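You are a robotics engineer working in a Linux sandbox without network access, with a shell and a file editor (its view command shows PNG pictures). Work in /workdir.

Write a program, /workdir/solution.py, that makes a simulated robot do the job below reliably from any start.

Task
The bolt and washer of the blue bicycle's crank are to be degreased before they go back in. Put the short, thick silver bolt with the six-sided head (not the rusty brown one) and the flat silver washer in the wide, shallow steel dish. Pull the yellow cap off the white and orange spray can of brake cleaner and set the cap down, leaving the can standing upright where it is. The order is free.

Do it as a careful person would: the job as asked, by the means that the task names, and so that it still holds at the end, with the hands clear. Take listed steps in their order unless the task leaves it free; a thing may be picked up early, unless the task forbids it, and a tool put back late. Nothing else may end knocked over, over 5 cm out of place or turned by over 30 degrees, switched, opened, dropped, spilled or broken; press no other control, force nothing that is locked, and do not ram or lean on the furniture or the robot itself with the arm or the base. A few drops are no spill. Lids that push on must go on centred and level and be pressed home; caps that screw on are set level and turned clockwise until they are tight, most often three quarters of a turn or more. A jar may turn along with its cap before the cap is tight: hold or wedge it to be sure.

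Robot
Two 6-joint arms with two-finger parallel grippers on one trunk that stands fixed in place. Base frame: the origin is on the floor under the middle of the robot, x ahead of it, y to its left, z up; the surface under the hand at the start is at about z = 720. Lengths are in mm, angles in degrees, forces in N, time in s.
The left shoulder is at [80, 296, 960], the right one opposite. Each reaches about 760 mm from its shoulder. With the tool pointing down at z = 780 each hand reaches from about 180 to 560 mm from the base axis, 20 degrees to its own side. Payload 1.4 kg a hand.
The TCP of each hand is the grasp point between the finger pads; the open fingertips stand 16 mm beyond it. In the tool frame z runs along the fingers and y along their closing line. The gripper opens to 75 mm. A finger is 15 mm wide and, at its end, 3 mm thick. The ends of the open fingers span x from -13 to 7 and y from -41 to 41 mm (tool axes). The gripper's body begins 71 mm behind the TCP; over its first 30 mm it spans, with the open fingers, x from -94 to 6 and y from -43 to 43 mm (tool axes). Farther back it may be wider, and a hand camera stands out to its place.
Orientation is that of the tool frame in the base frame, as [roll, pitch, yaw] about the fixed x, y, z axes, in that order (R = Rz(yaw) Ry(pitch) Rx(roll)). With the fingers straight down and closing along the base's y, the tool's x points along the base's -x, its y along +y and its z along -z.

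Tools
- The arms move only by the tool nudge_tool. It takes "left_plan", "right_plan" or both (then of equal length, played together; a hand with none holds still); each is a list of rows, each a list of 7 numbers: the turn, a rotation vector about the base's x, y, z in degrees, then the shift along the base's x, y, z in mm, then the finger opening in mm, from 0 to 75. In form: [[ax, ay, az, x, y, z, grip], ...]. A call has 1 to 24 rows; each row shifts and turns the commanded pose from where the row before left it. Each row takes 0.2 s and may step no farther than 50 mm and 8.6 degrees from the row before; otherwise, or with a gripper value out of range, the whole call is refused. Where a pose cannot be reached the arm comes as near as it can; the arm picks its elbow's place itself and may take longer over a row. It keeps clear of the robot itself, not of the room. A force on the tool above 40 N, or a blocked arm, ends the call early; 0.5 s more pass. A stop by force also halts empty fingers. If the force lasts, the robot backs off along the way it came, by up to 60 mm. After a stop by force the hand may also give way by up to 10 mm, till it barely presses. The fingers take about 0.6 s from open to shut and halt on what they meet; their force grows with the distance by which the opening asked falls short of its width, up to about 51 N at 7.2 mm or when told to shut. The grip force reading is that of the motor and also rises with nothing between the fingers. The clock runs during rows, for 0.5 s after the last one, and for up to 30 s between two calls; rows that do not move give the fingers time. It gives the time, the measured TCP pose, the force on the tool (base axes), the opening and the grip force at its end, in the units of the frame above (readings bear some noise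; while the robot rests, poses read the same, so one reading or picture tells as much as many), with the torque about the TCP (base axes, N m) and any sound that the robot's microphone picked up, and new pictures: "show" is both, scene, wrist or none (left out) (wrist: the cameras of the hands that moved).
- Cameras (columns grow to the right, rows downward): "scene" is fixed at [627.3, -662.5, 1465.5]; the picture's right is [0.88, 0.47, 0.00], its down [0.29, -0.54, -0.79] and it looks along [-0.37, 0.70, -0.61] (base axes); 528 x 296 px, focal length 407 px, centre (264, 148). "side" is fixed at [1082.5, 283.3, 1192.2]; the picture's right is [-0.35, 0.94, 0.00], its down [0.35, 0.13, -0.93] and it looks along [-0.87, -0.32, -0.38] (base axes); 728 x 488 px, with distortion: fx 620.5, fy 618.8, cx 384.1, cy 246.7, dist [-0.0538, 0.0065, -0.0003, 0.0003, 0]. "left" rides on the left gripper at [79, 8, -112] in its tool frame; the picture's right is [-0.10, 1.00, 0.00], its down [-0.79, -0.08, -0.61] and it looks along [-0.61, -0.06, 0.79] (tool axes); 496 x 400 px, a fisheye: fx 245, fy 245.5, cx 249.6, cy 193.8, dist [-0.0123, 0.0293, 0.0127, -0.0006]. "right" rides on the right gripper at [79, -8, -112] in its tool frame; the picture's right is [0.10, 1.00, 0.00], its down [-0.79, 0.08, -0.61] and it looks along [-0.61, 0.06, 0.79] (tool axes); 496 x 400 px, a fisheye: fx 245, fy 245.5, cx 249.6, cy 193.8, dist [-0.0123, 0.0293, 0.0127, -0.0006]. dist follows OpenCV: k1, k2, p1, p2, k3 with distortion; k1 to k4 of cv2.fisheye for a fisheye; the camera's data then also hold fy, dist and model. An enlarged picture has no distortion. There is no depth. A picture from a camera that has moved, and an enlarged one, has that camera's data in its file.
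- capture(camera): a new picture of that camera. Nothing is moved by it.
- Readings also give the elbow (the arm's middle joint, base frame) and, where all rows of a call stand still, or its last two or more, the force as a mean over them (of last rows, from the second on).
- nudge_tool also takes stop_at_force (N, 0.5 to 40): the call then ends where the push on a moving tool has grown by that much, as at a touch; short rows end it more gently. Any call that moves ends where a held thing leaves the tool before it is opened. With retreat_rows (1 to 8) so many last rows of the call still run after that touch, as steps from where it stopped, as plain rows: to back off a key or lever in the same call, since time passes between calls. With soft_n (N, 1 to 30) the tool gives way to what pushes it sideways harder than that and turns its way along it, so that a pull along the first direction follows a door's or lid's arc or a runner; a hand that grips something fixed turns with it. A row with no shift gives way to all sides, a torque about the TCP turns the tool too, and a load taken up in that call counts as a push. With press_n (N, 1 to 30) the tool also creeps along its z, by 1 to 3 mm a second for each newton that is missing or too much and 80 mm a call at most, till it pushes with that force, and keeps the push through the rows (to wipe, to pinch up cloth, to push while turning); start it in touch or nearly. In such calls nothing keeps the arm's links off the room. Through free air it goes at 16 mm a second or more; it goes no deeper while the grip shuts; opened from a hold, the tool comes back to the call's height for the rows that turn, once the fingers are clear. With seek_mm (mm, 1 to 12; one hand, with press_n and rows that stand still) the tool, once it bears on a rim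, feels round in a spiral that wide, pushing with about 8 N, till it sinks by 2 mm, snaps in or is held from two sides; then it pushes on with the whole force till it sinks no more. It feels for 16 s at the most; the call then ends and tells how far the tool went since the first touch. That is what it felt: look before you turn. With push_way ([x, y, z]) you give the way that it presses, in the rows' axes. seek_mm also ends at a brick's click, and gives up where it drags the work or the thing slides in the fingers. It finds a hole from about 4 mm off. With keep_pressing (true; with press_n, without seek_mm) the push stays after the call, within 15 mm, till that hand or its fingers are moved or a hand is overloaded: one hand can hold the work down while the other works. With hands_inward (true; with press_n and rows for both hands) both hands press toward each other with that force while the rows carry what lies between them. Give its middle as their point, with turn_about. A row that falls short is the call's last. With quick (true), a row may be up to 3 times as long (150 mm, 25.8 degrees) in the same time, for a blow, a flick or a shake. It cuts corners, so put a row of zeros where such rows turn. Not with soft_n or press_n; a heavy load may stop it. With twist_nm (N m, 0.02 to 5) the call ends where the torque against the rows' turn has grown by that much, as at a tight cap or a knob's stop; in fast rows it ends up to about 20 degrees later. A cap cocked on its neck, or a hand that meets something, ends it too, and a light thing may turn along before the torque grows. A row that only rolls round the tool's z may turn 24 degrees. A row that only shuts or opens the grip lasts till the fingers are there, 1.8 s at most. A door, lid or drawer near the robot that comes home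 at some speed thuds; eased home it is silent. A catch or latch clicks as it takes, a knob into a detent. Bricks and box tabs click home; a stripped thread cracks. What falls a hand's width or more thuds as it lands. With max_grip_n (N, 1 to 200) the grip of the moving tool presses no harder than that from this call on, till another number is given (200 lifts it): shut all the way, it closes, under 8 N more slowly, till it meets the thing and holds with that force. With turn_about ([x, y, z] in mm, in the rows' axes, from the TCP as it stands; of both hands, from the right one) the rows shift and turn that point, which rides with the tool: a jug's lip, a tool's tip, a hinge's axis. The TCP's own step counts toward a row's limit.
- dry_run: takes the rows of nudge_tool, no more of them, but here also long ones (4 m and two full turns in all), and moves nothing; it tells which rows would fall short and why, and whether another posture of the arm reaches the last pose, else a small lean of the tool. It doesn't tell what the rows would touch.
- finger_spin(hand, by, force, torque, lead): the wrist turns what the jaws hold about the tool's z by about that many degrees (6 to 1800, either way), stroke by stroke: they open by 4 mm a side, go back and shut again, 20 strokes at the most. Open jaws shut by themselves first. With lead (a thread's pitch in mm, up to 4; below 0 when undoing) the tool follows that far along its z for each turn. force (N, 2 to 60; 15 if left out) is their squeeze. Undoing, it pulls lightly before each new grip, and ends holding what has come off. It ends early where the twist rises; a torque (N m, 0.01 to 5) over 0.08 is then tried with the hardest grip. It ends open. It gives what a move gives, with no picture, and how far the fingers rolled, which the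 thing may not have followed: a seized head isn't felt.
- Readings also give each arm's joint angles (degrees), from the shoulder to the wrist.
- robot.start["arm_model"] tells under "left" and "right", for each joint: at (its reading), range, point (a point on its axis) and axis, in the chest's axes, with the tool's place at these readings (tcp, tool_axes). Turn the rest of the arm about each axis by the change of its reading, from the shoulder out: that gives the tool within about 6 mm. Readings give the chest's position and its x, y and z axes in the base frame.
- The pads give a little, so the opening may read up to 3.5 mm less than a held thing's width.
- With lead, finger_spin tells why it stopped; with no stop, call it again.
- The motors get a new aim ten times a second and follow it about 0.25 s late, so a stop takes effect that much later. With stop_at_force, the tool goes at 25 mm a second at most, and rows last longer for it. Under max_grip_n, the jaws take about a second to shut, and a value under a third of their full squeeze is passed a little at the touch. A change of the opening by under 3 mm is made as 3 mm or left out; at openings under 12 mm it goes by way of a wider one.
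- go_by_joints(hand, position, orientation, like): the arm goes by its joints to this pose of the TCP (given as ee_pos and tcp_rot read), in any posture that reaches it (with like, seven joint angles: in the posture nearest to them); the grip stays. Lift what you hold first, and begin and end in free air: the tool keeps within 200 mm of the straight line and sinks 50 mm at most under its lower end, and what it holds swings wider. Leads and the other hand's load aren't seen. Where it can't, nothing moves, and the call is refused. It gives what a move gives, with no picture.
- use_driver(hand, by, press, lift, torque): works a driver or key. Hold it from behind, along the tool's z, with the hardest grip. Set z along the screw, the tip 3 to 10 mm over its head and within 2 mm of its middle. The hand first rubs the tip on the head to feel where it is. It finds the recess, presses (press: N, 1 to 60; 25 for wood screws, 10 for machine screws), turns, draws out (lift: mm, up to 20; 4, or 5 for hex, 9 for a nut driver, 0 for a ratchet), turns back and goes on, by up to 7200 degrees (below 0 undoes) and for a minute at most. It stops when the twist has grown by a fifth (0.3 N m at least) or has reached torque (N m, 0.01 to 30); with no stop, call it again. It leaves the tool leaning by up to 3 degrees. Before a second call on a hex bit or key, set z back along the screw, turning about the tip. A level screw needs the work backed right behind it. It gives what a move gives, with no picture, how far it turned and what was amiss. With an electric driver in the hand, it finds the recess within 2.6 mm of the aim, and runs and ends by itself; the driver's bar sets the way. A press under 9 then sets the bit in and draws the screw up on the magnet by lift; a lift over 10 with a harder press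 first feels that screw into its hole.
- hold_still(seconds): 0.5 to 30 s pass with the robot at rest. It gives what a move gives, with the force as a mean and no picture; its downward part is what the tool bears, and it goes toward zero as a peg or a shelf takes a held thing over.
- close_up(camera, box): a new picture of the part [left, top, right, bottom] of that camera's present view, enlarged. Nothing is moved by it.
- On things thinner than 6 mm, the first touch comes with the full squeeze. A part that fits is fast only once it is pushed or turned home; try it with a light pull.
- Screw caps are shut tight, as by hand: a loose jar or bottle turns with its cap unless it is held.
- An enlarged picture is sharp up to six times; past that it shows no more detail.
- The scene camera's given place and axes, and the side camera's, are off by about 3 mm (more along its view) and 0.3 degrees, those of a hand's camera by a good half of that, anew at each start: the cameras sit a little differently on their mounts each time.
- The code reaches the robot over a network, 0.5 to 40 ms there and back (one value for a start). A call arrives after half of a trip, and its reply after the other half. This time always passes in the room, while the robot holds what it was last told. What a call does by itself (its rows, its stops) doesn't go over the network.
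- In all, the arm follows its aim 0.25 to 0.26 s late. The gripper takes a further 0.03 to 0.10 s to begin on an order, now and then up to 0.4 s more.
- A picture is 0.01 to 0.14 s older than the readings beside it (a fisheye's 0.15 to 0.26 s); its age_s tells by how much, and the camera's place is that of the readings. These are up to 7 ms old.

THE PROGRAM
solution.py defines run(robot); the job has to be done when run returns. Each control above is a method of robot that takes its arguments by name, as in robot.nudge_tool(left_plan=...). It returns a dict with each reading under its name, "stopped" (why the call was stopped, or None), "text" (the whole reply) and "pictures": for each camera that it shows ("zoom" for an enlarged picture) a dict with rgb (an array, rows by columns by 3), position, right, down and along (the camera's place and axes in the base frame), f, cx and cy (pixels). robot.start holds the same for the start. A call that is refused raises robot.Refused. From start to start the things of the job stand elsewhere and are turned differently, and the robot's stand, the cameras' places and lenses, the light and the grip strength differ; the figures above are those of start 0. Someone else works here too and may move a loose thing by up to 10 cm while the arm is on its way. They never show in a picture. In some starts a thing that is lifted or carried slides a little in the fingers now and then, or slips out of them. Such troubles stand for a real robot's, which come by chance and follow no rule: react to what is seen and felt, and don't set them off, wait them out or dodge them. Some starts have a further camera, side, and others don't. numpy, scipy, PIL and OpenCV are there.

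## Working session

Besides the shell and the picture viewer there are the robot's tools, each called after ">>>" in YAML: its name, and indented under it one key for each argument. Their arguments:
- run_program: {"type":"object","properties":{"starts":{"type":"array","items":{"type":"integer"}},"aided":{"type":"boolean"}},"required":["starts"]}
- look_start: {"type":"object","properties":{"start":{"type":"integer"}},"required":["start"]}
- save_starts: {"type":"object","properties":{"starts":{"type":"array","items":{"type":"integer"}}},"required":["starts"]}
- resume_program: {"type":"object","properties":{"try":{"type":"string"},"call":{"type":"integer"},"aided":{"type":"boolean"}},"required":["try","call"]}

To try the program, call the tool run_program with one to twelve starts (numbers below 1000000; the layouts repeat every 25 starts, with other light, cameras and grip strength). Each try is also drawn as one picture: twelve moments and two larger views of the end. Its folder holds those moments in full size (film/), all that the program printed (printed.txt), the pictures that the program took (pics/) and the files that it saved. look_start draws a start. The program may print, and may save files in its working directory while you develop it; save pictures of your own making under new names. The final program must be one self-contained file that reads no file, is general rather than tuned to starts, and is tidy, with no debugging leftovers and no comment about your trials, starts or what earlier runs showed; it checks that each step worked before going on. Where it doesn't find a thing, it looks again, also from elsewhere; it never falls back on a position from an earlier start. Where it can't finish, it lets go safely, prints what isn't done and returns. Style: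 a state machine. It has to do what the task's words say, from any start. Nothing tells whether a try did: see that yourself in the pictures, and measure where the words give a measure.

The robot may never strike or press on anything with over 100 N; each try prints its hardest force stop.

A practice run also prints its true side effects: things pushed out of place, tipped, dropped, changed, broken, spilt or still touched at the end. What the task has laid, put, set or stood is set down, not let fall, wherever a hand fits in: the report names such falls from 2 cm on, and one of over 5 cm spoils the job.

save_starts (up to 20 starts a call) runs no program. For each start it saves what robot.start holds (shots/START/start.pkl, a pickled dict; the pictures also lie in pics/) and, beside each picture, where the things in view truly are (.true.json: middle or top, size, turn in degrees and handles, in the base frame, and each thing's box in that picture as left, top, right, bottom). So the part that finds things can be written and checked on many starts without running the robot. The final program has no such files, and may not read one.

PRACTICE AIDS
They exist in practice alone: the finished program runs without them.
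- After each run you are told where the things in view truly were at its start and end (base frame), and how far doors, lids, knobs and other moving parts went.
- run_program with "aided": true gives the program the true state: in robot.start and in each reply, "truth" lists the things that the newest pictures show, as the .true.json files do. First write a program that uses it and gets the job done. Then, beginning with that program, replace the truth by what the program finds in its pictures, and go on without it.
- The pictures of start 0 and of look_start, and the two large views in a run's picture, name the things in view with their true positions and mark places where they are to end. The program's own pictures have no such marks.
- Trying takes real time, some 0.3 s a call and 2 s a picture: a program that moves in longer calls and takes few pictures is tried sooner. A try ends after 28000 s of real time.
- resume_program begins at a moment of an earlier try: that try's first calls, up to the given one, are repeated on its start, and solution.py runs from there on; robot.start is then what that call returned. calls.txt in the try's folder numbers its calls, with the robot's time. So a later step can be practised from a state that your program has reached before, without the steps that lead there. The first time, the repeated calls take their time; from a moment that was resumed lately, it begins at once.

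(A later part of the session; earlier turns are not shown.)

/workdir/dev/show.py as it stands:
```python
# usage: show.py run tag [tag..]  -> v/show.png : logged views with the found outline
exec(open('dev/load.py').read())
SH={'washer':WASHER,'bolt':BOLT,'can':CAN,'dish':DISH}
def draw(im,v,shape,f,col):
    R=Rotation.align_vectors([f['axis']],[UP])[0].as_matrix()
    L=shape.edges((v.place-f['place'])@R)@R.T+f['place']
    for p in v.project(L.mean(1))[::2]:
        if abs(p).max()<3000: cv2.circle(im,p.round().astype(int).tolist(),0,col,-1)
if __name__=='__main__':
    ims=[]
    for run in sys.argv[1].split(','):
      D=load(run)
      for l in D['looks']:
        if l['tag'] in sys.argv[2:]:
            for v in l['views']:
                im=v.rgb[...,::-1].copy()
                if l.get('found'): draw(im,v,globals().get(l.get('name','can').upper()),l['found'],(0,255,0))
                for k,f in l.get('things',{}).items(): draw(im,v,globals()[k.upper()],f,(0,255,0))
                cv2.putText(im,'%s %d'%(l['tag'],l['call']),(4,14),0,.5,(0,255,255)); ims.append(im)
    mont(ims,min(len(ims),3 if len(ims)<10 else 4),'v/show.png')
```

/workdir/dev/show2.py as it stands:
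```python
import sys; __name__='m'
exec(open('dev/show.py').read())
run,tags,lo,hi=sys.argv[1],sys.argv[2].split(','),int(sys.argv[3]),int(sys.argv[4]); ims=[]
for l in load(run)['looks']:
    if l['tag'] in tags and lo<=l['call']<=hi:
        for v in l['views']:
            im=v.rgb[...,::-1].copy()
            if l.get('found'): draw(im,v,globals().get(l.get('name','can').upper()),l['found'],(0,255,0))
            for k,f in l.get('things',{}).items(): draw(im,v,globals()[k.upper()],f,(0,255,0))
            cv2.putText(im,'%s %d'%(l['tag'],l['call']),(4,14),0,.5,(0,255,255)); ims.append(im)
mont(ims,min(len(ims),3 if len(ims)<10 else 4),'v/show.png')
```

>>> run_program:
  starts: [19,23,5,1,9,21]
  aided: true

```text
start 19: the program ran to its end; ended at 948 s after 1112 calls; force stops 0; side effects: none; picture: runs/019_start19/film.png
truly, at the start (base frame, mm): crank bolt middle [368.0, -225.0, 732.0], turned 88.0 degrees; parts dish middle [538.0, 224.0, 741.0], turned 121.0 degrees; 22 mm washer middle [562.0, 56.0, 721.0], turned -1.0 degrees; brake cleaner can middle [459.0, -43.0, 801.0], turned 17.0 degrees; lid middle [459.0, -43.0, 873.0], turned 17.0 degrees
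truly, at the end (base frame, mm): crank bolt middle [564.0, 223.0, 746.0], turned 115.0 degrees; parts dish middle [538.0, 224.0, 741.0], turned 121.0 degrees; 22 mm washer middle [514.0, 131.0, 721.0], turned 121.0 degrees; brake cleaner can middle [459.0, -44.0, 801.0], turned 17.0 degrees; open tin middle [380.0, -540.0, 757.0], turned -90.0 degrees; lid middle [382.0, -115.0, 743.0], turned 29.0 degrees; pedal middle [463.0, -691.0, 730.0], turned -10.0 degrees; pedal platform middle [460.0, -704.0, 730.0], turned to 0.0 degrees (shut 0.0, open 360.0)
truly, parts that move: pliers handle turns from 0 (shut) to 28 (open) degrees: 0 at the start, 0 to 0 on the way, 0 at the end; pliers handle turns from 0 (shut) to 28 (open) degrees: 0 at the start, 0 to 0 on the way, 0 at the end; pedal platform turns from 0 (shut) to 360 (open) degrees: 0 at the start, 0 to 0 on the way, 0 at the end; pliers handle turns from 0 (shut) to 28 (open) degrees: 0 at the start, 0 to 0 on the way, 0 at the end
INJECTED slip of washer at [514. 128. 803.  -4.  20.   0.]
carry: slip
pinch: the washer is not where it was
pinch: the washer is not where it was
pinch: the washer is not where it was
approach: the washer is not where it was
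pinch: the washer is not where it was
approach: the washer is not where it was
INJECTED slip of bolt at [ 369. -219.  777.  -59.   39.    0.]
carry: slip
INJECTED slip of cap at [476. -45. 913. 100.  54.  -3.]
lift_cap: slip
Not done: the washer is not in the dish
calls 1112, robot time 948, real 1831, cpu 386

start 23: the program ran to its end; ended at 525 s after 517 calls; force stops 0; side effects: none; picture: runs/019_start23/film.png
truly, at the start (base frame, mm): crank bolt middle [463.0, -279.0, 732.0], turned 71.0 degrees; parts dish middle [429.0, 279.0, 741.0], turned 6.0 degrees; 22 mm washer middle [455.0, 143.0, 721.0], turned 119.0 degrees; brake cleaner can middle [447.0, -82.0, 801.0], turned -103.0 degrees; open tin middle [330.0, -540.0, 757.0], turned -90.0 degrees; lid middle [447.0, -82.0, 873.0], turned -103.0 degrees; pedal middle [413.0, -691.0, 730.0], turned -10.0 degrees; pedal platform middle [410.0, -704.0, 730.0], turned to 0.0 degrees (shut 0.0, open 360.0)
truly, at the end (base frame, mm): crank bolt middle [464.0, 278.0, 746.0], turned -149.0 degrees; parts dish middle [429.0, 279.0, 741.0], turned 6.0 degrees; 22 mm washer middle [419.0, 280.0, 735.0], turned 117.0 degrees; brake cleaner can middle [446.0, -83.0, 801.0], turned -101.0 degrees; open tin middle [330.0, -540.0, 757.0], turned -90.0 degrees; pedal middle [413.0, -691.0, 730.0], turned -10.0 degrees; lid middle [346.0, -75.0, 743.0], turned -32.0 degrees; pedal platform middle [410.0, -704.0, 730.0], turned to 0.0 degrees (shut 0.0, open 360.0); 13 mm spanner middle [641.0, -340.0, 723.0], turned -177.0 degrees; grease brush middle [388.0, 748.0, 726.0], turned -6.0 degrees
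truly, parts that move: pedal platform turns from 0 (shut) to 360 (open) degrees: 0 at the start, 0 to 0 on the way, 0 at the end; pliers handle turns from 0 (shut) to 28 (open) degrees: 0 at the start, 0 to 0 on the way, 0 at the end; pliers handle turns from 0 (shut) to 28 (open) degrees: 0 at the start, 0 to 0 on the way, 0 at the end; pliers handle turns from 0 (shut) to 28 (open) degrees: 0 at the start, 0 to 0 on the way, 0 at the end; twist shifter turns from 0 (shut) to 100 (open) degrees: 0 at the start, 0 to 0 on the way, 0 at the end
INJECTED slip of bolt at [300. -33. 793.  50.  18.   0.]
carry: slip
INJECTED slip of cap at [455. -80. 925.  93.  57.  -4.]
lift_cap: slip
calls 517, robot time 525, real 978, cpu 222

start 5: the program ran to its end; ended at 735 s after 599 calls; force stops 0; side effects: crank bolt was dropped, not set down; crank bolt was let fall 5 cm into its place; picture: runs/019_start5/film.png
truly, at the start (base frame, mm): crank bolt middle [458.0, -184.0, 732.0], turned -148.0 degrees; parts dish middle [482.0, 191.0, 741.0], turned -72.0 degrees; 22 mm washer middle [579.0, 36.0, 721.0], turned 146.0 degrees; brake cleaner can middle [674.0, -36.0, 801.0], turned -158.0 degrees; open tin middle [380.0, -590.0, 757.0], turned -90.0 degrees; pedal middle [463.0, -741.0, 730.0], turned -10.0 degrees; pedal platform middle [460.0, -754.0, 730.0], turned to 0.0 degrees (shut 0.0, open 360.0)
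truly, at the end (base frame, mm): crank bolt middle [518.0, -9.0, 731.0], turned -76.0 degrees; parts dish middle [482.0, 191.0, 741.0], turned -72.0 degrees; 22 mm washer middle [577.0, 38.0, 730.0], turned 164.0 degrees; brake cleaner can middle [673.0, -36.0, 801.0], turned -158.0 degrees; open tin middle [380.0, -590.0, 757.0], turned -90.0 degrees; grease brush middle [438.0, 698.0, 726.0], turned -6.0 degrees
truly, parts that move: pedal platform turns from 0 (shut) to 360 (open) degrees: 0 at the start, 0 to 0 on the way, 0 at the end; pliers handle turns from 0 (shut) to 28 (open) degrees: 0 at the start, 0 to 0 on the way, 0 at the end; pliers handle turns from 0 (shut) to 28 (open) degrees: 0 at the start, 0 to 0 on the way, 0 at the end; pliers handle turns from 0 (shut) to 28 (open) degrees: 0 at the start, 0 to 0 on the way, 0 at the end
pinch: the fingers missed the washer
INJECTED slip of bolt at [447. -24. 804.  32.  33.   0.]
carry: slip
INJECTED slip of cap at [680. -26. 898. -71.  88.   3.]
lift_cap: slip
carry: the left hand has no clear way
carry: the left hand has no clear way
carry: the left hand has no clear way
carry: the left hand has no clear way
carry: the left hand has no clear way
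Not done: the washer is not in the dish
Not done: the bolt is not in the dish
Not done: the cap is not off the can and set down
calls 599, robot time 735, real 2988, cpu 1545

start 1: the program ran to its end; ended at 878 s after 951 calls; force stops 0; side effects: crank bolt was dropped, not set down; crank bolt was let fall 7 cm into its place; picture: runs/019_start1/film.png
truly, at the start (base frame, mm): crank bolt middle [336.0, -286.0, 732.0], turned -34.0 degrees; parts dish middle [479.0, 221.0, 741.0], turned 99.0 degrees; 22 mm washer middle [296.0, 190.0, 721.0], turned -43.0 degrees; brake cleaner can middle [489.0, -81.0, 801.0], turned -46.0 degrees; lid middle [489.0, -81.0, 873.0], turned -46.0 degrees; pliers handle middle [627.0, -214.0, 725.0], turned to 0.0 degrees (shut 0.0, open 28.0); black pliers middle [625.0, -225.0, 725.0], turned 10.0 degrees; pliers handle middle [618.0, -270.0, 726.0], turned to 0.0 degrees (shut 0.0, open 28.0); 13 mm spanner middle [591.0, -340.0, 723.0], turned -177.0 degrees; red pliers middle [623.0, -292.0, 726.0], turned 2.0 degrees
truly, at the end (base frame, mm): crank bolt middle [407.0, 120.0, 730.0], turned 112.0 degrees; parts dish middle [479.0, 221.0, 741.0], turned 99.0 degrees; 22 mm washer middle [498.0, 222.0, 735.0], turned 107.0 degrees; brake cleaner can middle [491.0, -81.0, 801.0], turned -46.0 degrees; open tin middle [280.0, -540.0, 757.0], turned -90.0 degrees; pedal middle [363.0, -691.0, 730.0], turned -10.0 degrees; lid middle [379.0, -105.0, 743.0], turned -55.0 degrees; 13 mm spanner middle [591.0, -340.0, 723.0], turned -177.0 degrees; pedal platform middle [360.0, -704.0, 730.0], turned to 0.0 degrees (shut 0.0, open 360.0); red pliers middle [623.0, -292.0, 726.0], turned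 2.0 degrees; grease brush middle [338.0, 748.0, 726.0], turned -6.0 degrees; pliers handle middle [618.0, -270.0, 726.0], turned to 0.0 degrees (shut 0.0, open 28.0)
truly, parts that move: pliers handle turns from 0 (shut) to 28 (open) degrees: 0 at the start, 0 to 0 on the way, 0 at the end; pliers handle turns from 0 (shut) to 28 (open) degrees: 0 at the start, 0 to 0 on the way, 0 at the end; pedal platform turns from 0 (shut) to 360 (open) degrees: 0 at the start, 0 to 0 on the way, 0 at the end; pliers handle turns from 0 (shut) to 28 (open) degrees: 0 at the start, 0 to 0 on the way, 0 at the end; sliding jaw slides from 0 (shut) to 30 (open) mm: 24 at the start, 24 to 24 on the way, 24 at the end
INJECTED slip of washer at [341. 214. 786. -17.   6.  -0.]
carry: slip
INJECTED slip of bolt at [457. 121. 824. -27.  37.   0.]
carry: slip
plan_pick: no hand can get at the bolt
plan_pick: no hand can get at the bolt
plan_pick: no hand can get at the bolt
plan_pick: no hand can get at the bolt
plan_pick: no hand can get at the bolt
plan_pick: no hand can get at the bolt
INJECTED slip of cap at [501. -85. 930. -98.  66.   6.]
lift_cap: slip
Not done: the bolt is not in the dish
calls 951, robot time 878, real 2218, cpu 691

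start 9: the program ran to its end; ended at 1024 s after 1179 calls; force stops 0; side effects: none; picture: runs/019_start9/film.png
truly, at the start (base frame, mm): crank bolt middle [362.0, -147.0, 732.0], turned -168.0 degrees; parts dish middle [405.0, 339.0, 741.0], turned -62.0 degrees; 22 mm washer middle [241.0, 158.0, 721.0], turned -88.0 degrees; brake cleaner can middle [419.0, -14.0, 801.0], turned -137.0 degrees; lid middle [419.0, -14.0, 873.0], turned -137.0 degrees; screwdriver middle [658.0, 211.0, 728.0], turned -152.0 degrees
truly, at the end (base frame, mm): crank bolt middle [376.0, 342.0, 742.0], turned 102.0 degrees; parts dish middle [405.0, 339.0, 741.0], turned -62.0 degrees; 22 mm washer middle [241.0, 158.0, 721.0], turned -88.0 degrees; brake cleaner can middle [418.0, -14.0, 801.0], turned -138.0 degrees; open tin middle [280.0, -490.0, 757.0], turned -90.0 degrees; pedal middle [363.0, -641.0, 730.0], turned -10.0 degrees; pedal platform middle [360.0, -654.0, 730.0], turned to 0.0 degrees (shut 0.0, open 360.0); 13 mm spanner middle [591.0, -290.0, 723.0], turned -177.0 degrees; lid middle [348.0, 53.0, 743.0], turned -120.0 degrees; red pliers middle [623.0, -242.0, 726.0], turned 2.0 degrees
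truly, parts that move: pliers handle turns from 0 (shut) to 28 (open) degrees: 0 at the start, 0 to 0 on the way, 0 at the end; pedal platform turns from 0 (shut) to 360 (open) degrees: 0 at the start, 0 to 0 on the way, 0 at the end; pliers handle turns from 0 (shut) to 28 (open) degrees: 0 at the start, 0 to 0 on the way, 0 at the end; pliers handle turns from 0 (shut) to 28 (open) degrees: 0 at the start, 0 to 0 on the way, 0 at the end; twist shifter turns from 0 (shut) to 100 (open) degrees: 0 at the start, 0 to 0 on the way, 0 at the end
pinch: the fingers missed the washer
recover: the left hand fell short of its place
pinch: the fingers missed the washer
recover: the left hand fell short of its place
pinch: the fingers missed the washer
recover: the left hand fell short of its place
pinch: the fingers missed the washer
recover: the left hand fell short of its place
pinch: the fingers missed the washer
recover: the left hand fell short of its place
pinch: the fingers missed the washer
recover: the left hand fell short of its place
pinch: the fingers missed the washer
recover: the left hand fell short of its place
approach: the bolt is not where it was
INJECTED slip of bolt at [279.  82. 788.  -6.   3.   0.]
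carry: slip
INJECTED slip of cap at [425.  -4. 925. 105.  56.  -4.]
lift_cap: slip
Not done: the washer is not in the dish
calls 1179, robot time 1024, real 1928, cpu 441

start 21: the program ran to its end; ended at 767 s after 623 calls; force stops 0; side effects: washer was dropped, not set down; 22 mm washer was let fall 5 cm into its place; picture: runs/019_start21/film.png
truly, at the start (base frame, mm): crank bolt middle [385.0, -118.0, 732.0], turned 75.0 degrees; parts dish middle [383.0, 126.0, 741.0], turned 74.0 degrees; 22 mm washer middle [352.0, -5.0, 721.0], turned -14.0 degrees; brake cleaner can middle [488.0, -57.0, 801.0], turned 122.0 degrees; lid middle [488.0, -57.0, 873.0], turned 122.0 degrees; pliers handle middle [627.0, -264.0, 725.0], turned to 0.0 degrees (shut 0.0, open 28.0); black pliers middle [625.0, -275.0, 725.0], turned 10.0 degrees; pliers handle middle [618.0, -320.0, 726.0], turned to 0.0 degrees (shut 0.0, open 28.0)
truly, at the end (base frame, mm): crank bolt middle [407.0, -101.0, 731.0], turned 163.0 degrees; parts dish middle [383.0, 126.0, 741.0], turned 74.0 degrees; 22 mm washer middle [396.0, 119.0, 735.0], turned -83.0 degrees; brake cleaner can middle [489.0, -57.0, 801.0], turned 121.0 degrees; open tin middle [280.0, -590.0, 757.0], turned -90.0 degrees; lid middle [463.0, -179.0, 743.0], turned 63.0 degrees; 13 mm spanner middle [591.0, -390.0, 723.0], turned -177.0 degrees; grease brush middle [338.0, 698.0, 726.0], turned -6.0 degrees; red pliers middle [622.0, -342.0, 726.0], turned 2.0 degrees; pliers handle middle [618.0, -320.0, 726.0], turned to 0.0 degrees (shut 0.0, open 28.0); pedal middle [363.0, -741.0, 730.0], turned -10.0 degrees; black pliers middle [625.0, -275.0, 725.0], turned 10.0 degrees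; pedal platform middle [360.0, -754.0, 730.0], turned to 0.0 degrees (shut 0.0, open 360.0); pliers handle middle [627.0, -264.0, 725.0], turned to 0.0 degrees (shut 0.0, open 28.0)
truly, parts that move: pliers handle turns from 0 (shut) to 28 (open) degrees: 0 at the start, 0 to 0 on the way, 0 at the end; pliers handle turns from 0 (shut) to 28 (open) degrees: 0 at the start, 0 to 0 on the way, 0 at the end; pedal platform turns from 0 (shut) to 360 (open) degrees: 0 at the start, 0 to 0 on the way, 0 at the end; pliers handle turns from 0 (shut) to 28 (open) degrees: 0 at the start, 0 to 0 on the way, 0 at the end; twist shifter turns from 0 (shut) to 100 (open) degrees: 0 at the start, 0 to 0 on the way, 0 at the end; rear brake lever turns from 0 (shut) to 20 (open) degrees: -0 at the start, -0 to -0 on the way, -0 at the end
INJECTED slip of washer at [386.  58. 801. -56.   2.  -0.]
carry: slip
INJECTED slip of bolt at [ 379. -112.  778.  -52.   19.    0.]
carry: slip
INJECTED slip of cap at [497. -53. 930.  89.  56.  -4.]
lift_cap: slip
Not done: the bolt is not in the dish
calls 623, robot time 767, real 2740, cpu 1336
```

```bash
cd /workdir && awk '{n=substr($1,2)+0} n>=80 && n<=135' runs/019_start9/trace.txt | grep -v track | cut -c1-170 | head -90; python3 dev/show2.py runs/019_start9 sight 80 135
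```

```text
[80 44]    nudge right 8 [ 304.1 -302.   965.5] F [3.4 0.2 1. ] w 75.10 g 0.10 
[81 44] locate right True [ 302.38 -296.88  962.8 ] [ 0.42  0.97 -0.15] [ 0.26 -0.09  0.15]
[89 44] seek can <[416.7 -11.1 808. ] fit 0.77> 16 True
[89 44] seek dish <[406. 344. 762.] fit 0.61> 16 True
[89 44] seek washer <[240.8 162.  721. ] fit 0.93> 16 True
[89 44] seek bolt <[ 361.1 -141.8  735.5] fit 0.67> 16 True
[89 44] STATE choose
[89 44] STATE plan_pick
[89 44] option left 329.55 [242.62 160.61 736.89 -37.32  10.     0.  ]
[89 44] option right 264.70 [241.63 164.13 736.89  68.61  10.     0.  ]
[89 44] STATE approach
[89 44] route right 18 0 [[302.0, -297.0, 963.0, 0.0, 10.0, 0.0], [290.0, -400.0, 985.0, -0.0, 5.0, -0.0]]
[90 78]    nudge right 6 [ 290.3 -405.2  986.3] F [-2.2  2.9 -1.6] w 75.10 g 0.00 
[91 79]    nudge left 3 [300.3 296.2 962.5] F [1.1 0.3 0.1] w 38.10 g 0.20 
[91 79] route left 18 0 [[301.0, 300.0, 963.0, -0.0, 10.0, 0.0], [243.0, 161.0, 945.0, -37.0, 10.0, 0.0]]
[92 81]    nudge left 9 [241.6 165.4 943.8] F [-2.1  2.2 -0.9] w 38.10 g 0.10 
[93 81] locate left True [241.52 162.57 943.02] [ 0.68 -0.72 -0.6 ] [-0.08 -0.19  0.27]
[94 81] route left 18 0 [[242.0, 163.0, 943.0, -37.0, 10.0, -0.0], [243.0, 161.0, 837.0, -37.0, 10.0, 0.0]]
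[95 84]    nudge left 6 [242.4 159.6 840.6] F [1.1 0.6 1.4] w 38.10 g 0.00 
[96 84] locate left True [242.86 156.78 840.12] [-0.45  0.11 -0.02] [-0.03 -0.01 -0.06]
[98 84] sight washer <[241.2 162.  721. ] fit 0.97> [0.4 0.  0. ] 1
[98 84] route left 18 0 [[243.0, 157.0, 840.0, -37.0, 10.0, -0.0], [243.0, 161.0, 769.0, -37.0, 10.0, 0.0]]
[99 86]    nudge left 4 [241.7 161.6 771.7] F [-0.4 -0.6  1.1] w 38.10 g 0.00 
[100 86] locate left True [242.01 158.19 771.73] [-1.03 -0.48  0.32] [-0.07  0.05 -0.36]
[102 86] sight washer <[241.2 162.  721. ] fit 0.94> [0. 0. 0.] 1
[102 86] STATE pinch
[102 86] creep left [  1.01   2.42 -20.84] [ 0.44  0.14 -0.05]
[103 88]    nudge left 3 [241.3 162.9 766.7] F [-0.9 -0.2  1.6] w 38.10 g 0.10 
[103 88] creep left [  1.32   1.11 -15.77] [ 0.18 -0.18  0.35]
[104 90]    nudge left 3 [241.7 162.8 766.6] F [-0.2 -0.9  2.9] w 38.10 g 0.10 
[104 90] creep left [  0.92   1.21 -15.7 ] [ 0.24 -0.1   0.25]
[105 91]    nudge left 3 [241.7 162.9 766.6] F [-1.8 -0.7  0.9] w 38.10 g 0.00 
[105 91] creep left [  0.92   1.1  -15.7 ] [ 0.24 -0.1   0.25]
[106 92]    nudge left 3 [241.7 162.9 766.6] F [-0.3  0.1  1.2] w 38.10 g 0.10 
[106 92] creep left [  0.92   1.1  -15.7 ] [ 0.24 -0.1   0.25]
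[107 92] locate left True [242.02 159.72 766.65] [-0.08  0.21  0.07] [ 0.06 -0.06  0.05]
[108 92] sight washer <[241.2 162.  721. ] fit 0.94> [0. 0. 0.] 1
[108 92] creep left [  1.     0.89 -29.77] [ 0.18 -0.04  0.2 ]
[109 93]    nudge left 3 [241.7 163.  766.5] F [-0.3 -0.8  2.9] w 38.10 g 0.10  left hand out of reach, approached as far as the arm can: row 1 (row 1: the arm would meet
[109 93] creep left [  0.99   0.79 -29.67] [ 0.17 -0.04  0.2 ]
[110 94]    nudge left 3 [241.6 163.  766.5] F [-0.2 -0.4  1.5] w 38.10 g 0.00  left hand out of reach, approached as far as the arm can: row 1 (row 1: the arm would meet
[110 94] creep left [  1.1    0.79 -29.67] [ 0.18 -0.04  0.2 ]
[111 94]    nudge left 3 [241.6 163.  766.5] F [0.  0.1 0.9] w 38.10 g 0.10  left hand out of reach, approached as far as the arm can: row 1 (row 1: the arm would meet th
[111 94] creep left [  1.1    0.79 -29.67] [ 0.18 -0.04  0.2 ]
[112 96]    nudge left 6 [236.9 161.6 804.6] F [ 1.2  1.  -1.8] w 38.10 g 0.10 
[112 96] down [-6.25 -2.21 67.41 -0.59 -0.51 -0.21]
[113 98]    nudge left 3 [237.9 160.5 806.5] F [-1.1  1.  -0.8] w 0.00 g 42.20 
[113 98] TROUBLE the fingers missed the washer
[113 98] STATE recover
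[114 99]    nudge left 4 [237.9 160.5 806.6] F [-0.8  1.3  0.5] w 0.00 g 41.90 
[115 100]    nudge right 2 [ 290.7 -404.6  986.9] F [ 1.3 -1.4  0.1] w 75.10 g 0.10 
[116 102]    nudge left 6 [234.7 157.  846.6] F [ 1.1  1.  -2.4] w 0.00 g 42.70 
[117 103]    nudge left 3 [234.7 156.9 846.7] F [ 0.9  0.4 -1.4] w 38.10 g 0.00 
[118 103] locate left True [234.87 153.93 846.07] [ 0.82  0.27 -0.05] [0.09 0.04 0.32]
[119 103] route left 18 0 [[235.0, 154.0, 846.0, -37.0, 9.0, -0.0], [290.0, 400.0, 985.0, 0.0, 5.0, 0.0]]
[120 106]    nudge left 7 [250.6 241.6 938.9] F [ 1.   0.7 -2.8] w 38.10 g 0.00 
[120 106] TROUBLE the left hand fell short of its place
[120 106] STATE recover
[121 107]    nudge left 4 [250.7 241.6 939. ] F [-0.3 -0.9 -1.2] w 38.10 g 0.00 
[122 108]    nudge right 2 [ 290.5 -404.5  986.7] F [ 2.8 -1.3  0. ] w 75.10 g 0.00 
[123 109]    nudge left 2 [250.8 241.6 939. ] F [ 0.5 -0.3 -2.4] w 38.10 g 0.10 
[124 109] locate left True [251.54 241.81 938.48] [ 0.26 -1.17  0.67] [-0.15 -0.04 -0.15]
[125 109] route left 18 0 [[252.0, 242.0, 938.0, -23.0, 7.0, -0.0], [290.0, 400.0, 985.0, 0.0, 5.0, 0.0]]
[126 112]    nudge left 9 [292.3 390.8 990. ] F [-2.7 -1.9 -2. ] w 38.10 g 0.00 
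[127 112] locate right True [ 287.24 -397.41  984.26] [-0.68 -1.07 -0.89] [ 0.37 -0.14 -0.18]
[128 112] STATE survey
[128 112] route left 18 0 [[291.0, 398.0, 990.0, -0.0, 5.0, -0.0], [450.0, 220.0, 965.0, -10.0, 30.0, 0.0]]
[129 116]    nudge left 12 [448.8 220.3 962.3] F [-2.5  0.9 -0.6] w 38.10 g 0.10 
[130 116] locate left True [447.77 222.68 967.35] [-0.54  2.22 -1.76] [0.11 0.37 0.04]
[135 116] route right 18 0 [[287.0, -397.0, 984.0, -0.0, 5.0, 0.0], [450.0, -220.0, 965.0, 10.0, 30.0, -0.0]]
```

View /workdir/v/show.png

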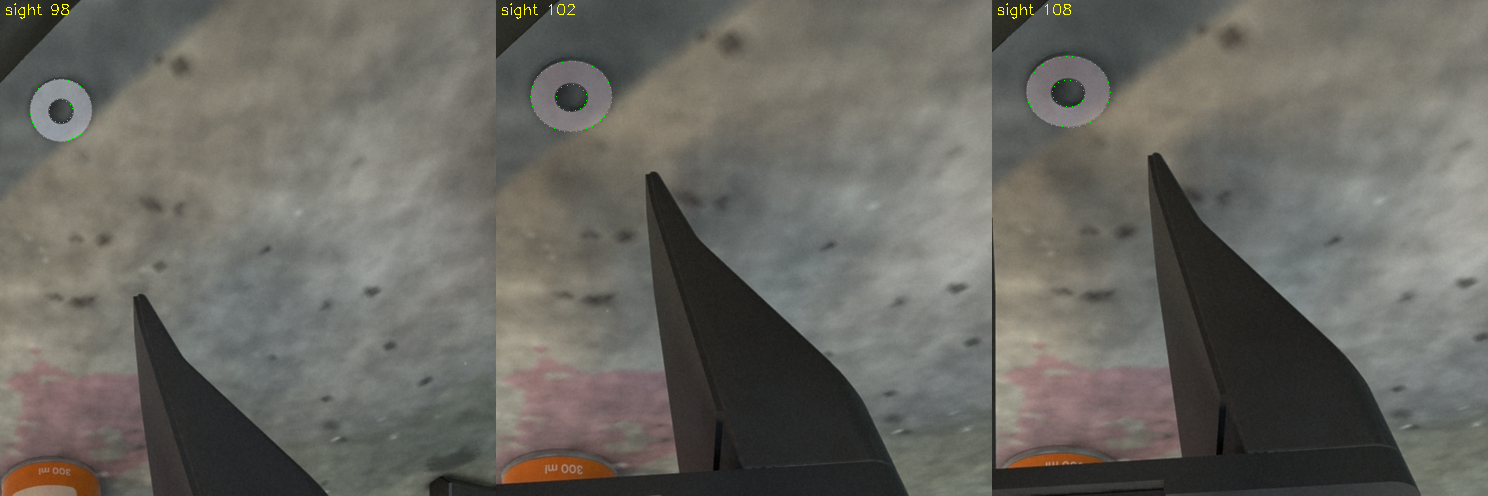

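```bash
cd /workdir; wc -l parts/*.py; cat parts/10_geometry.py parts/40_arm.py
```

```text
  110 parts/10_geometry.py
  217 parts/20_pictures.py
  311 parts/30_finding.py
  266 parts/40_arm.py
   78 parts/50_rig.py
  212 parts/55_room.py
  536 parts/60_job.py
 1730 total
"""Put the crank bolt and its washer in the steel dish and take the cap off the spray can.

The scene camera gives a top-down map of the speckled work top. Each picture of a hand camera is
laid on that map, which tells where the hand truly is, whatever its joints read. The things are
found by fitting their outlines to the pictures. A state machine (Job) then does the three parts.

Lengths are in mm, angles in degrees. A stance is (x, y, z, heading, tilt, lean): the place of the
TCP, with the fingers raised by tilt from straight down toward heading, and leaning to its side.
"""
import copy
import itertools
from dataclasses import dataclass, replace

import cv2
import numpy as np
from scipy import ndimage
from scipy.optimize import least_squares
from scipy.sparse.csgraph import dijkstra
from scipy.spatial.distance import cdist
from scipy.spatial.transform import Rotation

TABLE = 720.0
WORK_AREA = (190, 780, -420, 460)

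CAN_RADIUS, CAP_FOOT, CAP_HEIGHT = 33.0, 130.0, 46.0
DISH_RADIUS, DISH_FLOOR_RADIUS, DISH_HEIGHT, DISH_FLOOR = 74.0, 63.0, 42.0, 13.0
WASHER_RADIUS, WASHER_HOLE, WASHER_HEIGHT = 11.0, 4.2, 2.0

OPEN = 75.0
SEEN_TIP = np.array([5.4, 2.4, 16.0])
UP = np.array([0.0, 0.0, 1.0])
FINGERS_DOWN = np.diag([-1.0, 1.0, -1.0])


class Trouble(Exception):
    """A step did not work out."""


# ---------------------------------------------------------------------------------- geometry

def pose(rotation, position):
    rotation = np.asarray(rotation, float)
    result = np.zeros(rotation.shape[:-2] + (4, 4))
    result[..., :3, :3], result[..., :3, 3], result[..., 3, 3] = rotation, position, 1.0
    return result


def turn(vector):
    return Rotation.from_rotvec(np.array(vector, float), degrees=True).as_matrix()


def turn_between(first, second):
    relative = second[..., :3, :3] @ np.swapaxes(first[..., :3, :3], -1, -2)
    return Rotation.from_matrix(relative).as_rotvec(degrees=True)


def moved(base, change):
    """The pose turned about its own place by change[:3] and shifted by change[3:]."""
    return pose(turn(change[:3]) @ base[:3, :3], base[:3, 3] + change[3:])


def carry(frame, points):
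    return points @ np.swapaxes(frame[..., :3, :3], -1, -2) + frame[..., None, :3, 3]


def stance_pose(stance):
    stance = np.asarray(stance, float)
    rotation = Rotation.from_euler("ZXY", stance[..., [3, 5, 4]] * (1, 1, -1), degrees=True)
    return pose(rotation.as_matrix() @ FINGERS_DOWN, stance[..., :3])


def pose_stance(frame):
    heading, lean, tilt = Rotation.from_matrix(frame[:3, :3] @ FINGERS_DOWN).as_euler("ZXY", degrees=True)
    return np.r_[frame[:3, 3], heading, -tilt, lean]


def shifted(stance, ahead=0.0, aside=0.0, up=0.0):
    """The stance moved along its heading, to the left of it and upward."""
    result = np.array(stance, float)
    heading = np.radians(result[..., 3])
    result[..., 0] += ahead * np.cos(heading) - aside * np.sin(heading)
    result[..., 1] += ahead * np.sin(heading) + aside * np.cos(heading)
    result[..., 2] += up
    return result


def level_way(stance):
    return np.array([np.cos(np.radians(stance[3])), np.sin(np.radians(stance[3])), 0.0])


def apart(first, second):
    return np.linalg.norm(first[..., :2] - second[..., :2], axis=-1)


def circle(radius, count):
    angles = np.linspace(0, 2 * np.pi, count, endpoint=False)
    return radius * np.column_stack([np.cos(angles), np.sin(angles), 0 * angles])


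def grid(area, step, z=TABLE):
    xs, ys = np.arange(area[0], area[1], step), np.arange(area[2], area[3], step)
    points = np.empty((len(xs), len(ys), 3), np.float32)
    points[..., 0], points[..., 1], points[..., 2] = xs[:, None], ys[None], z
    return points


def around(centre, reach):
    return centre[0] - reach, centre[0] + reach, centre[1] - reach, centre[1] + reach


# ---------------------------------------------------------------------------------- the arms

FINGER_PROFILE = ((16, -5, 3), (8, -12, 5), (-2, -21, 7), (-13, -31, 12), (-25, -42, 18),
                  (-36, -55, 23), (-45, -72, 28), (-52, -94, 29))
HAND_BALLS = np.array(
    [(x, y, z, 0) for x in np.linspace(-94, 7, 7) for y in np.linspace(-45, 45, 7) for z in (-55, -82)]
    + [(-88, 0, -98, 16), (-44, 0, -95, 32), (-44, 0, -120, 32), (88, 0, -120, 19)]
    + [(x, 0, -121, 8) for x in (0, 20, 40, 60)], float)


def finger_points(opening, side):
    """Points on one finger in the tool frame; its profile gives (z, least x, thickness)."""
    return np.array([(x, side * (opening / 2 + y), z) for z, least, thick in FINGER_PROFILE
                     for x in np.linspace(least, 7, int((7 - least) / 14) + 2) for y in (0, thick)])


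def hand_parts(opening):
    palm = HAND_BALLS[HAND_BALLS[:, 3] == 0, :3]
    stem = np.vstack([circle(32, 12) + (-44, 0, z) for z in (-82, -100, -130, -160)])
    fingers = [finger_points(opening, side) for side in (-1, 1)]
    return [palm, stem] + [f[f[:, 2] >= -13] for f in fingers] + [f[f[:, 2] <= -13] for f in fingers]


def hand_balls(opening):
    """Balls (x, y, z, radius) that hold the hand, the fingers last, in the tool frame."""
    fingers = np.vstack([finger_points(opening, side) for side in (-1, 1)])
    return np.vstack([HAND_BALLS, np.pad(fingers, ((0, 0), (0, 1)))])


def pinching(point, angles, depth):
    """Stances with these angles in which the lowest depth mm of the fingers flank a point."""
    x, z = np.mgrid[-21:6.6:0.25, -2:16.1:0.25]
    blade = x >= np.interp(z, *np.array(FINGER_PROFILE)[::-1, :2].T)
    tilts, index = np.unique(np.radians(angles[:, 1]), return_inverse=True)
    sin, cos = np.sin(tilts)[:, None], np.cos(tilts)[:, None]
    ahead, up = z[blade] * sin - x[blade] * cos, -z[blade] * cos - x[blade] * sin
    low = up < up.min(1, keepdims=True) + depth
    ahead, up, lean = ((ahead * low).sum(1) / low.sum(1))[index], up.min(1)[index], np.radians(angles[:, 2])
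    stances = np.column_stack([np.tile(point, (len(angles), 1)), angles])
    return shifted(stances, ahead=-ahead, aside=up * np.sin(lean), up=-up * np.cos(lean))


class Kinematics:
    """A six-joint arm: a turntable, three pitch joints, then the wrist's yaw and roll."""

    JOINTS = [0, 1, 3, 4, 5, 6]
    SQUARE = np.array([0.0, 0.0, 90.0, 0.0, 90.0, 0.0])

    def __init__(self, model, chest):
        self.at = np.array(model["at"])[self.JOINTS]
        self.limits = np.array(model["range"])[self.JOINTS]
        self.pivots = np.array(model["point"])[self.JOINTS] + chest
        self.axes = np.array(model["axis"])[self.JOINTS]
        self.tool = pose(Rotation.from_matrix(np.array(model["tool_axes"]).T).as_matrix(),
                         np.array(model["tcp"]) + chest)
        links = self.links(self.SQUARE[None])[:, 0]
        pivots = np.array([carry(link, pivot[None])[0] for link, pivot in zip(links, self.pivots)])
        axes = np.einsum("nij,nj->ni", links[:, :3, :3], self.axes)
        flat = pivots[:, 0] + 1j * pivots[:, 2]
        self.base = pivots[0, :2]
        self.shoulder = flat[1] - self.base[0]
        self.upper, self.fore = flat[2] - flat[1], flat[3] - flat[2]
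        self.wrist_length = pivots[4, 0] - pivots[3, 0]
        self.wrist = carry(np.linalg.inv(links[5] @ self.tool), np.r_[pivots[4, :2], pivots[5, 2]][None])
        self.signs = np.sign([axes[0, 2], axes[1, 1], axes[2, 1], axes[3, 1], axes[4, 2], axes[5, 0]])

    def links(self, joints):
        frame, frames = np.eye(4), []
        for pivot, axis, change in zip(self.pivots, self.axes, (joints - self.at).T):
            rotation = turn(change[:, None] * axis)
            frame = frame @ pose(rotation, pivot - rotation @ pivot)
            frames.append(frame)
        return np.array(frames)

    def forward(self, joints):
        return self.links(joints)[5] @ self.tool

    def levers(self, joints):
        """The TCP's motion (m) for each radian of each joint."""
        links = self.links(joints[None])[:, 0]
        pivots = carry(links, self.pivots[:, None])[:, 0]
        axes = np.einsum("nij,nj->ni", links[:, :3, :3], self.axes)
        return np.cross(axes, (links[5] @ self.tool)[:3, 3] - pivots) / 1000

    def inverse(self, frames):
        """The joints for these tool poses, the mm of reach to spare, and balls that hold the arm."""
        wrist = carry(frames, self.wrist)[:, 0]
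        outward = wrist[:, 0] - self.base[0] + 1j * (wrist[:, 1] - self.base[1])
        swing = np.angle(outward)
        local = np.swapaxes(turn(np.outer(np.degrees(swing), [0, 0, 1])), 1, 2) @ frames[:, :3, :3]
        pitch, yaw = np.arctan2(-local[:, 2, 2], local[:, 0, 2]), np.arcsin(np.clip(local[:, 1, 2], -1, 1))
        roll = np.arctan2(local[:, 1, 0], local[:, 1, 1])
        forward = np.exp(-1j * pitch)
        hand = abs(outward) + 1j * wrist[:, 2]
        span = hand - self.wrist_length * forward - self.shoulder
        upper, fore = abs(self.upper), abs(self.fore)
        cosine = (upper ** 2 + abs(span) ** 2 - fore ** 2) / (2 * upper * abs(span))
        elbow = upper * np.exp(1j * (np.angle(span) + np.arccos(np.clip(cosine, -1, 1))))
        first, second = -np.angle(elbow / self.upper), -np.angle((span - elbow) / self.fore)
        angles = np.column_stack([swing, first, second - first, pitch - second, yaw, roll])
        middles = [hand, hand + 45j * forward, hand - self.wrist_length * forward / 2]
        middles += [self.shoulder + elbow + share * (span - elbow) for share in (1, 0.8, 0.6, 0.4, 0.2, 0)]
        middles = np.column_stack(middles)
        level = middles.real * np.exp(1j * swing)[:, None]
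        radii = np.broadcast_to([38.0, 44.0, 42.0, 50.0] + [42.0] * 5, level.shape)
        balls = np.stack([level.real + self.base[0], level.imag + self.base[1], middles.imag, radii], -1)
        return self.SQUARE + self.signs * np.degrees(angles), upper + fore - abs(span), balls


class Arm:
    """One arm: its readings, what the pictures tell of their error, and its moves."""

    PRIOR = np.r_[[3.0] * 6, [0.4] * 3, 6.0, 6.0, 1.5]
    STIFFNESS = np.array([80.0, 80.0, 80.0, 10.0, 10.0, 10.0])
    PIVOT = pose(np.eye(3), [450.0, 0.0, TABLE])

    def __init__(self, rig, name):
        start = rig.robot.start
        self.rig, self.name, self.side = rig, name, 1 if name == "left" else -1
        self.model = Kinematics(start["arm_model"][name], np.array(start["chest position"]))
        self.mount = np.linalg.inv(self.reading) @ View(start["pictures"][name]).pose
        self.offsets, self.frame = np.zeros(6), np.eye(4)
        self.sightings = []
        self.aim, self.grip = self.modelled, OPEN
        self.load = np.zeros((0, 4))

    @property
    def reading(self):
        angles = self.rig.state[self.name + "_tcp_rot"]
        return pose(Rotation.from_euler("xyz", angles, degrees=True).as_matrix(),
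                    self.rig.state[self.name + "_ee_pos"])

    @property
    def width(self):
        return self.rig.state[self.name + "_gripper_width"]

    @property
    def holds(self):
        return len(self.load) > 0 and self.width > 4.0

    @property
    def joints(self):
        return self.model.inverse(self.reading[None])[0][0]

    @property
    def modelled(self):
        return self.model.forward(self.joints[None])[0]

    @property
    def pose(self):
        return self.frame @ self.model.forward(self.joints[None] + self.offsets)[0]

    @property
    def stance(self):
        return pose_stance(self.pose)

    def learn(self, true_pose):
        """Fit the joints' offsets to all sightings, and make the newest one hold exactly."""
        self.sightings.append((self.joints, true_pose))
        joints, seen = (np.array(column) for column in zip(*self.sightings))

        def misfit(errors):
            frame = moved(self.PIVOT, errors[6:]) @ np.linalg.inv(self.PIVOT)
            expected = frame @ self.model.forward(joints + errors[:6])
            return np.r_[(expected - seen)[:, :3, 3].ravel(), 4 * turn_between(seen, expected).ravel(),
                         errors / self.PRIOR]

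        self.offsets = least_squares(misfit, np.r_[self.offsets, np.zeros(6)], loss="soft_l1").x[:6]
        self.frame = true_pose @ np.linalg.inv(self.model.forward(joints[-1:] + self.offsets)[0])

    def remount(self, error):
        """Take the camera to sit elsewhere on the hand, by this much in the tool frame."""
        self.mount = pose(np.eye(3), error) @ self.mount
        if self.sightings:
            self.sightings = [(joints, seen @ pose(np.eye(3), -error)) for joints, seen in self.sightings]
            self.frame = self.pose @ pose(np.eye(3), -error) @ np.linalg.inv(self.pose) @ self.frame

    def solve(self, frames):
        """For true poses: the joints to ask for, how far they are from any limit, the arm's balls."""
        joints, reach, balls = self.model.inverse(np.linalg.inv(self.frame) @ frames)
        joints = joints - self.offsets
        spare = np.minimum(joints - self.model.limits[:, 0], self.model.limits[:, 1] - joints).min(1)
        balls[..., :3] = carry(self.frame, balls[..., :3])
        return joints, np.minimum(spare, reach / 2), balls

    def balls(self, frames, opening):
        """Balls that hold the arm, the hand and its load at these poses, and the joints' leeway."""
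        _, leeway, arm = self.solve(frames)
        hand = np.vstack([hand_balls(opening), self.load])
        radii = np.broadcast_to(hand[:, 3:], (len(frames), len(hand), 1))
        return np.concatenate([arm, np.dstack([carry(frames, hand[:, :3]), radii])], 1), leeway

    def lowest(self, stances, opening):
        """The height of the lowest point of the fingers and their load in these stances."""
        points = np.vstack([hand_balls(opening)[len(HAND_BALLS):], self.load])[:, :3]
        return carry(stance_pose(stances), points)[..., 2].min(1)

    def rows(self, start, joints, step):
        """Rows that lead from a pose, given as the readings do, through these postures."""
        rows = []
        for frame in self.model.forward(joints):
            change = np.r_[turn_between(start, frame), frame[:3, 3] - start[:3, 3]]
            count = int(max(np.linalg.norm(change[:3]) / 7, np.linalg.norm(change[3:]) / step)) + 1
            rows += [np.r_[change / count, self.grip].tolist()] * count
            start = frame
        return rows

    def still(self, count):
        return [[0.0] * 6 + [float(self.grip)]] * count

    def play(self, rows, **options):
        for first in range(0, len(rows), 24):
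            self.rig.nudge({self: rows[first:first + 24]}, **options)

    def move(self, stances, step=30.0):
        self.play(self.rows(self.aim, self.solve(stance_pose(np.atleast_2d(stances)))[0], step) + self.still(1))
        if np.linalg.norm((self.aim - self.modelled)[:3, 3]) > 30:
            self.aim = self.modelled
            raise Trouble(f"the {self.name} hand fell short of its place")

    def creep(self, stance, way=-UP, beyond=0.0):
        """Close in on the stance along a way, or pass it by beyond; tell whether the hand met something.

        The steps never turn back, so the joints' friction stays on one side, and each of them
        takes up a part of the error across the way.
        """
        goal, distances = stance_pose(stance), []
        for _ in range(40):
            here = self.pose
            error, twist = goal[:3, 3] - here[:3, 3], turn_between(here, goal)
            distances.append(error @ way)
            trace("creep", self.name, error, twist)  #DBG
            if distances[-1] + beyond < 0.8:
                return False
            if len(distances) > 3 and distances[-4] - distances[-1] < 1.2:
                return True
            ahead = min(np.clip(distances[-1] / 3, 2.5, 8.0), max(distances[-1] + beyond, 1.5))
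            across = error - distances[-1] * way
            change = np.r_[0.5 * twist * (abs(twist) > 0.8), ahead * way + 0.6 * across]
            self.play(self.rows(self.modelled, self.solve(moved(here, change)[None])[0], 5.0) + self.still(1))
        raise Trouble(f"the {self.name} hand does not get to its place")

    def strain(self, joints, force):
        """Push with a force from this posture, by asking each soft joint as far beyond it as that takes."""
        asked = joints + np.degrees(self.model.levers(joints) @ force / self.STIFFNESS)
        asked = np.clip(asked, self.model.limits[:, 0] + 1, self.model.limits[:, 1] - 1)
        self.play(self.rows(self.aim, asked[None], 10.0) + self.still(1))

        if opening != self.grip:
            self.grip = opening
            self.play(self.still(3))

    def take(self, points, grasp):
        """Count these points as the hand's load; grasp is the pose in which it gripped them."""
        self.load = np.pad(carry(np.linalg.inv(grasp), points), ((0, 0), (0, 1)))

    def let_go(self, opening):
        """Stop pressing, open the fingers and tell where the load is."""
        place = carry(self.pose, self.load[:, :3]).mean(0) if len(self.load) else self.pose[:3, 3]
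        self.load = self.load[:0]
        self.strain(self.joints, np.zeros(3))
        self.set_grip(opening)
        return place
```

```bash
cd /workdir; cat parts/50_rig.py
```

```text
class Rig:
    """The robot with its newest readings, its two arms and its cameras."""

    def __init__(self, robot):
        self.robot, self.state = robot, dict(robot.start)
        self.scene = View(robot.start["pictures"]["scene"])
        self.left, self.right = Arm(self, "left"), Arm(self, "right")
        self.arms = (self.left, self.right)
        self.scene_error = np.zeros(6)
        self.map = None

    def other(self, arm):
        return self.left if arm is self.right else self.right

    def nudge(self, plans, **options):
        """Play rows for one arm or both, and keep track of the poses that they command."""
        reply = self.robot.nudge_tool(**{arm.name + "_plan": rows for arm, rows in plans.items()}, **options)
        self.state.update(reply)
        for arm, rows in plans.items():
            for row in rows:
                arm.aim = moved(arm.aim, np.array(row[:6]))
        if reply["stopped"]:
            for arm in self.arms:
                arm.aim = arm.modelled
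            raise Trouble(f"a move was stopped: {reply['stopped']}")

    def enlarge(self, camera, box):
        return View(self.robot.close_up(camera=camera, box=box)["pictures"]["zoom"])

    def scene_view(self):
        view = View(self.robot.capture(camera="scene")["pictures"]["scene"])
        view.pose = moved(view.pose, self.scene_error)
        return view

    def scene_tiles(self, area, zoom, height=0.0):
        points = grid(area, 8, TABLE + height).reshape(-1, 3)
        tiles = [self.enlarge("scene", box) for box in tile_boxes(self.scene, points, zoom)]
        for tile in tiles:
            tile.pose = moved(tile.pose, self.scene_error)
        return tiles

    @staticmethod
    def as_hand_view(arm, view, border):
        view.pose = arm.pose @ arm.mount
        view.hide([carry(arm.pose, part) for part in hand_parts(arm.width)], border)
        return view

    def locate(self, arm, view):
        """Learn from a picture of its camera where the hand truly is; tell whether that worked."""
        self.as_hand_view(arm, view, 5)
        located = (bool(arm.sightings) and self.map.locate(view, True)) or self.map.locate(view, False)
        seen = view.pose @ np.linalg.inv(arm.mount)
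        trace("locate", arm.name, located, seen[:3, 3], seen[:3, 3] - arm.pose[:3, 3], turn_between(arm.pose, seen))  #DBG
        if located:
            arm.learn(seen)
        return located

    def look(self, arm):
        self.state.update(self.robot.capture(camera=arm.name))
        view = View(self.state["pictures"][arm.name])
        view.located = self.locate(arm, view)
        return view

    def hand_tiles(self, arm, view, area, zoom):
        """Enlarged pictures of the part of the area that the hand's camera sees well."""
        points = grid(area, 8).reshape(-1, 3)
        points = points[(view.pixel_size(points) < 2.2) & (unit(points - view.place) @ view.pose[:3, 2] > 0.6)]
        return [self.as_hand_view(arm, self.enlarge(arm.name, box), 8) for box in tile_boxes(view, points, zoom)]

    def fingertip_view(self, arm):
        view = View(self.robot.start["pictures"][arm.name])
        view.pose = arm.mount
        tips = view.project(np.array([[x, y, 16.0] for x in (-12, 24) for y in (-52, 52)]))
        view = self.enlarge(arm.name, np.r_[tips.min(0), tips.max(0)].astype(int).tolist())
        view.pose = arm.mount
        return view
```

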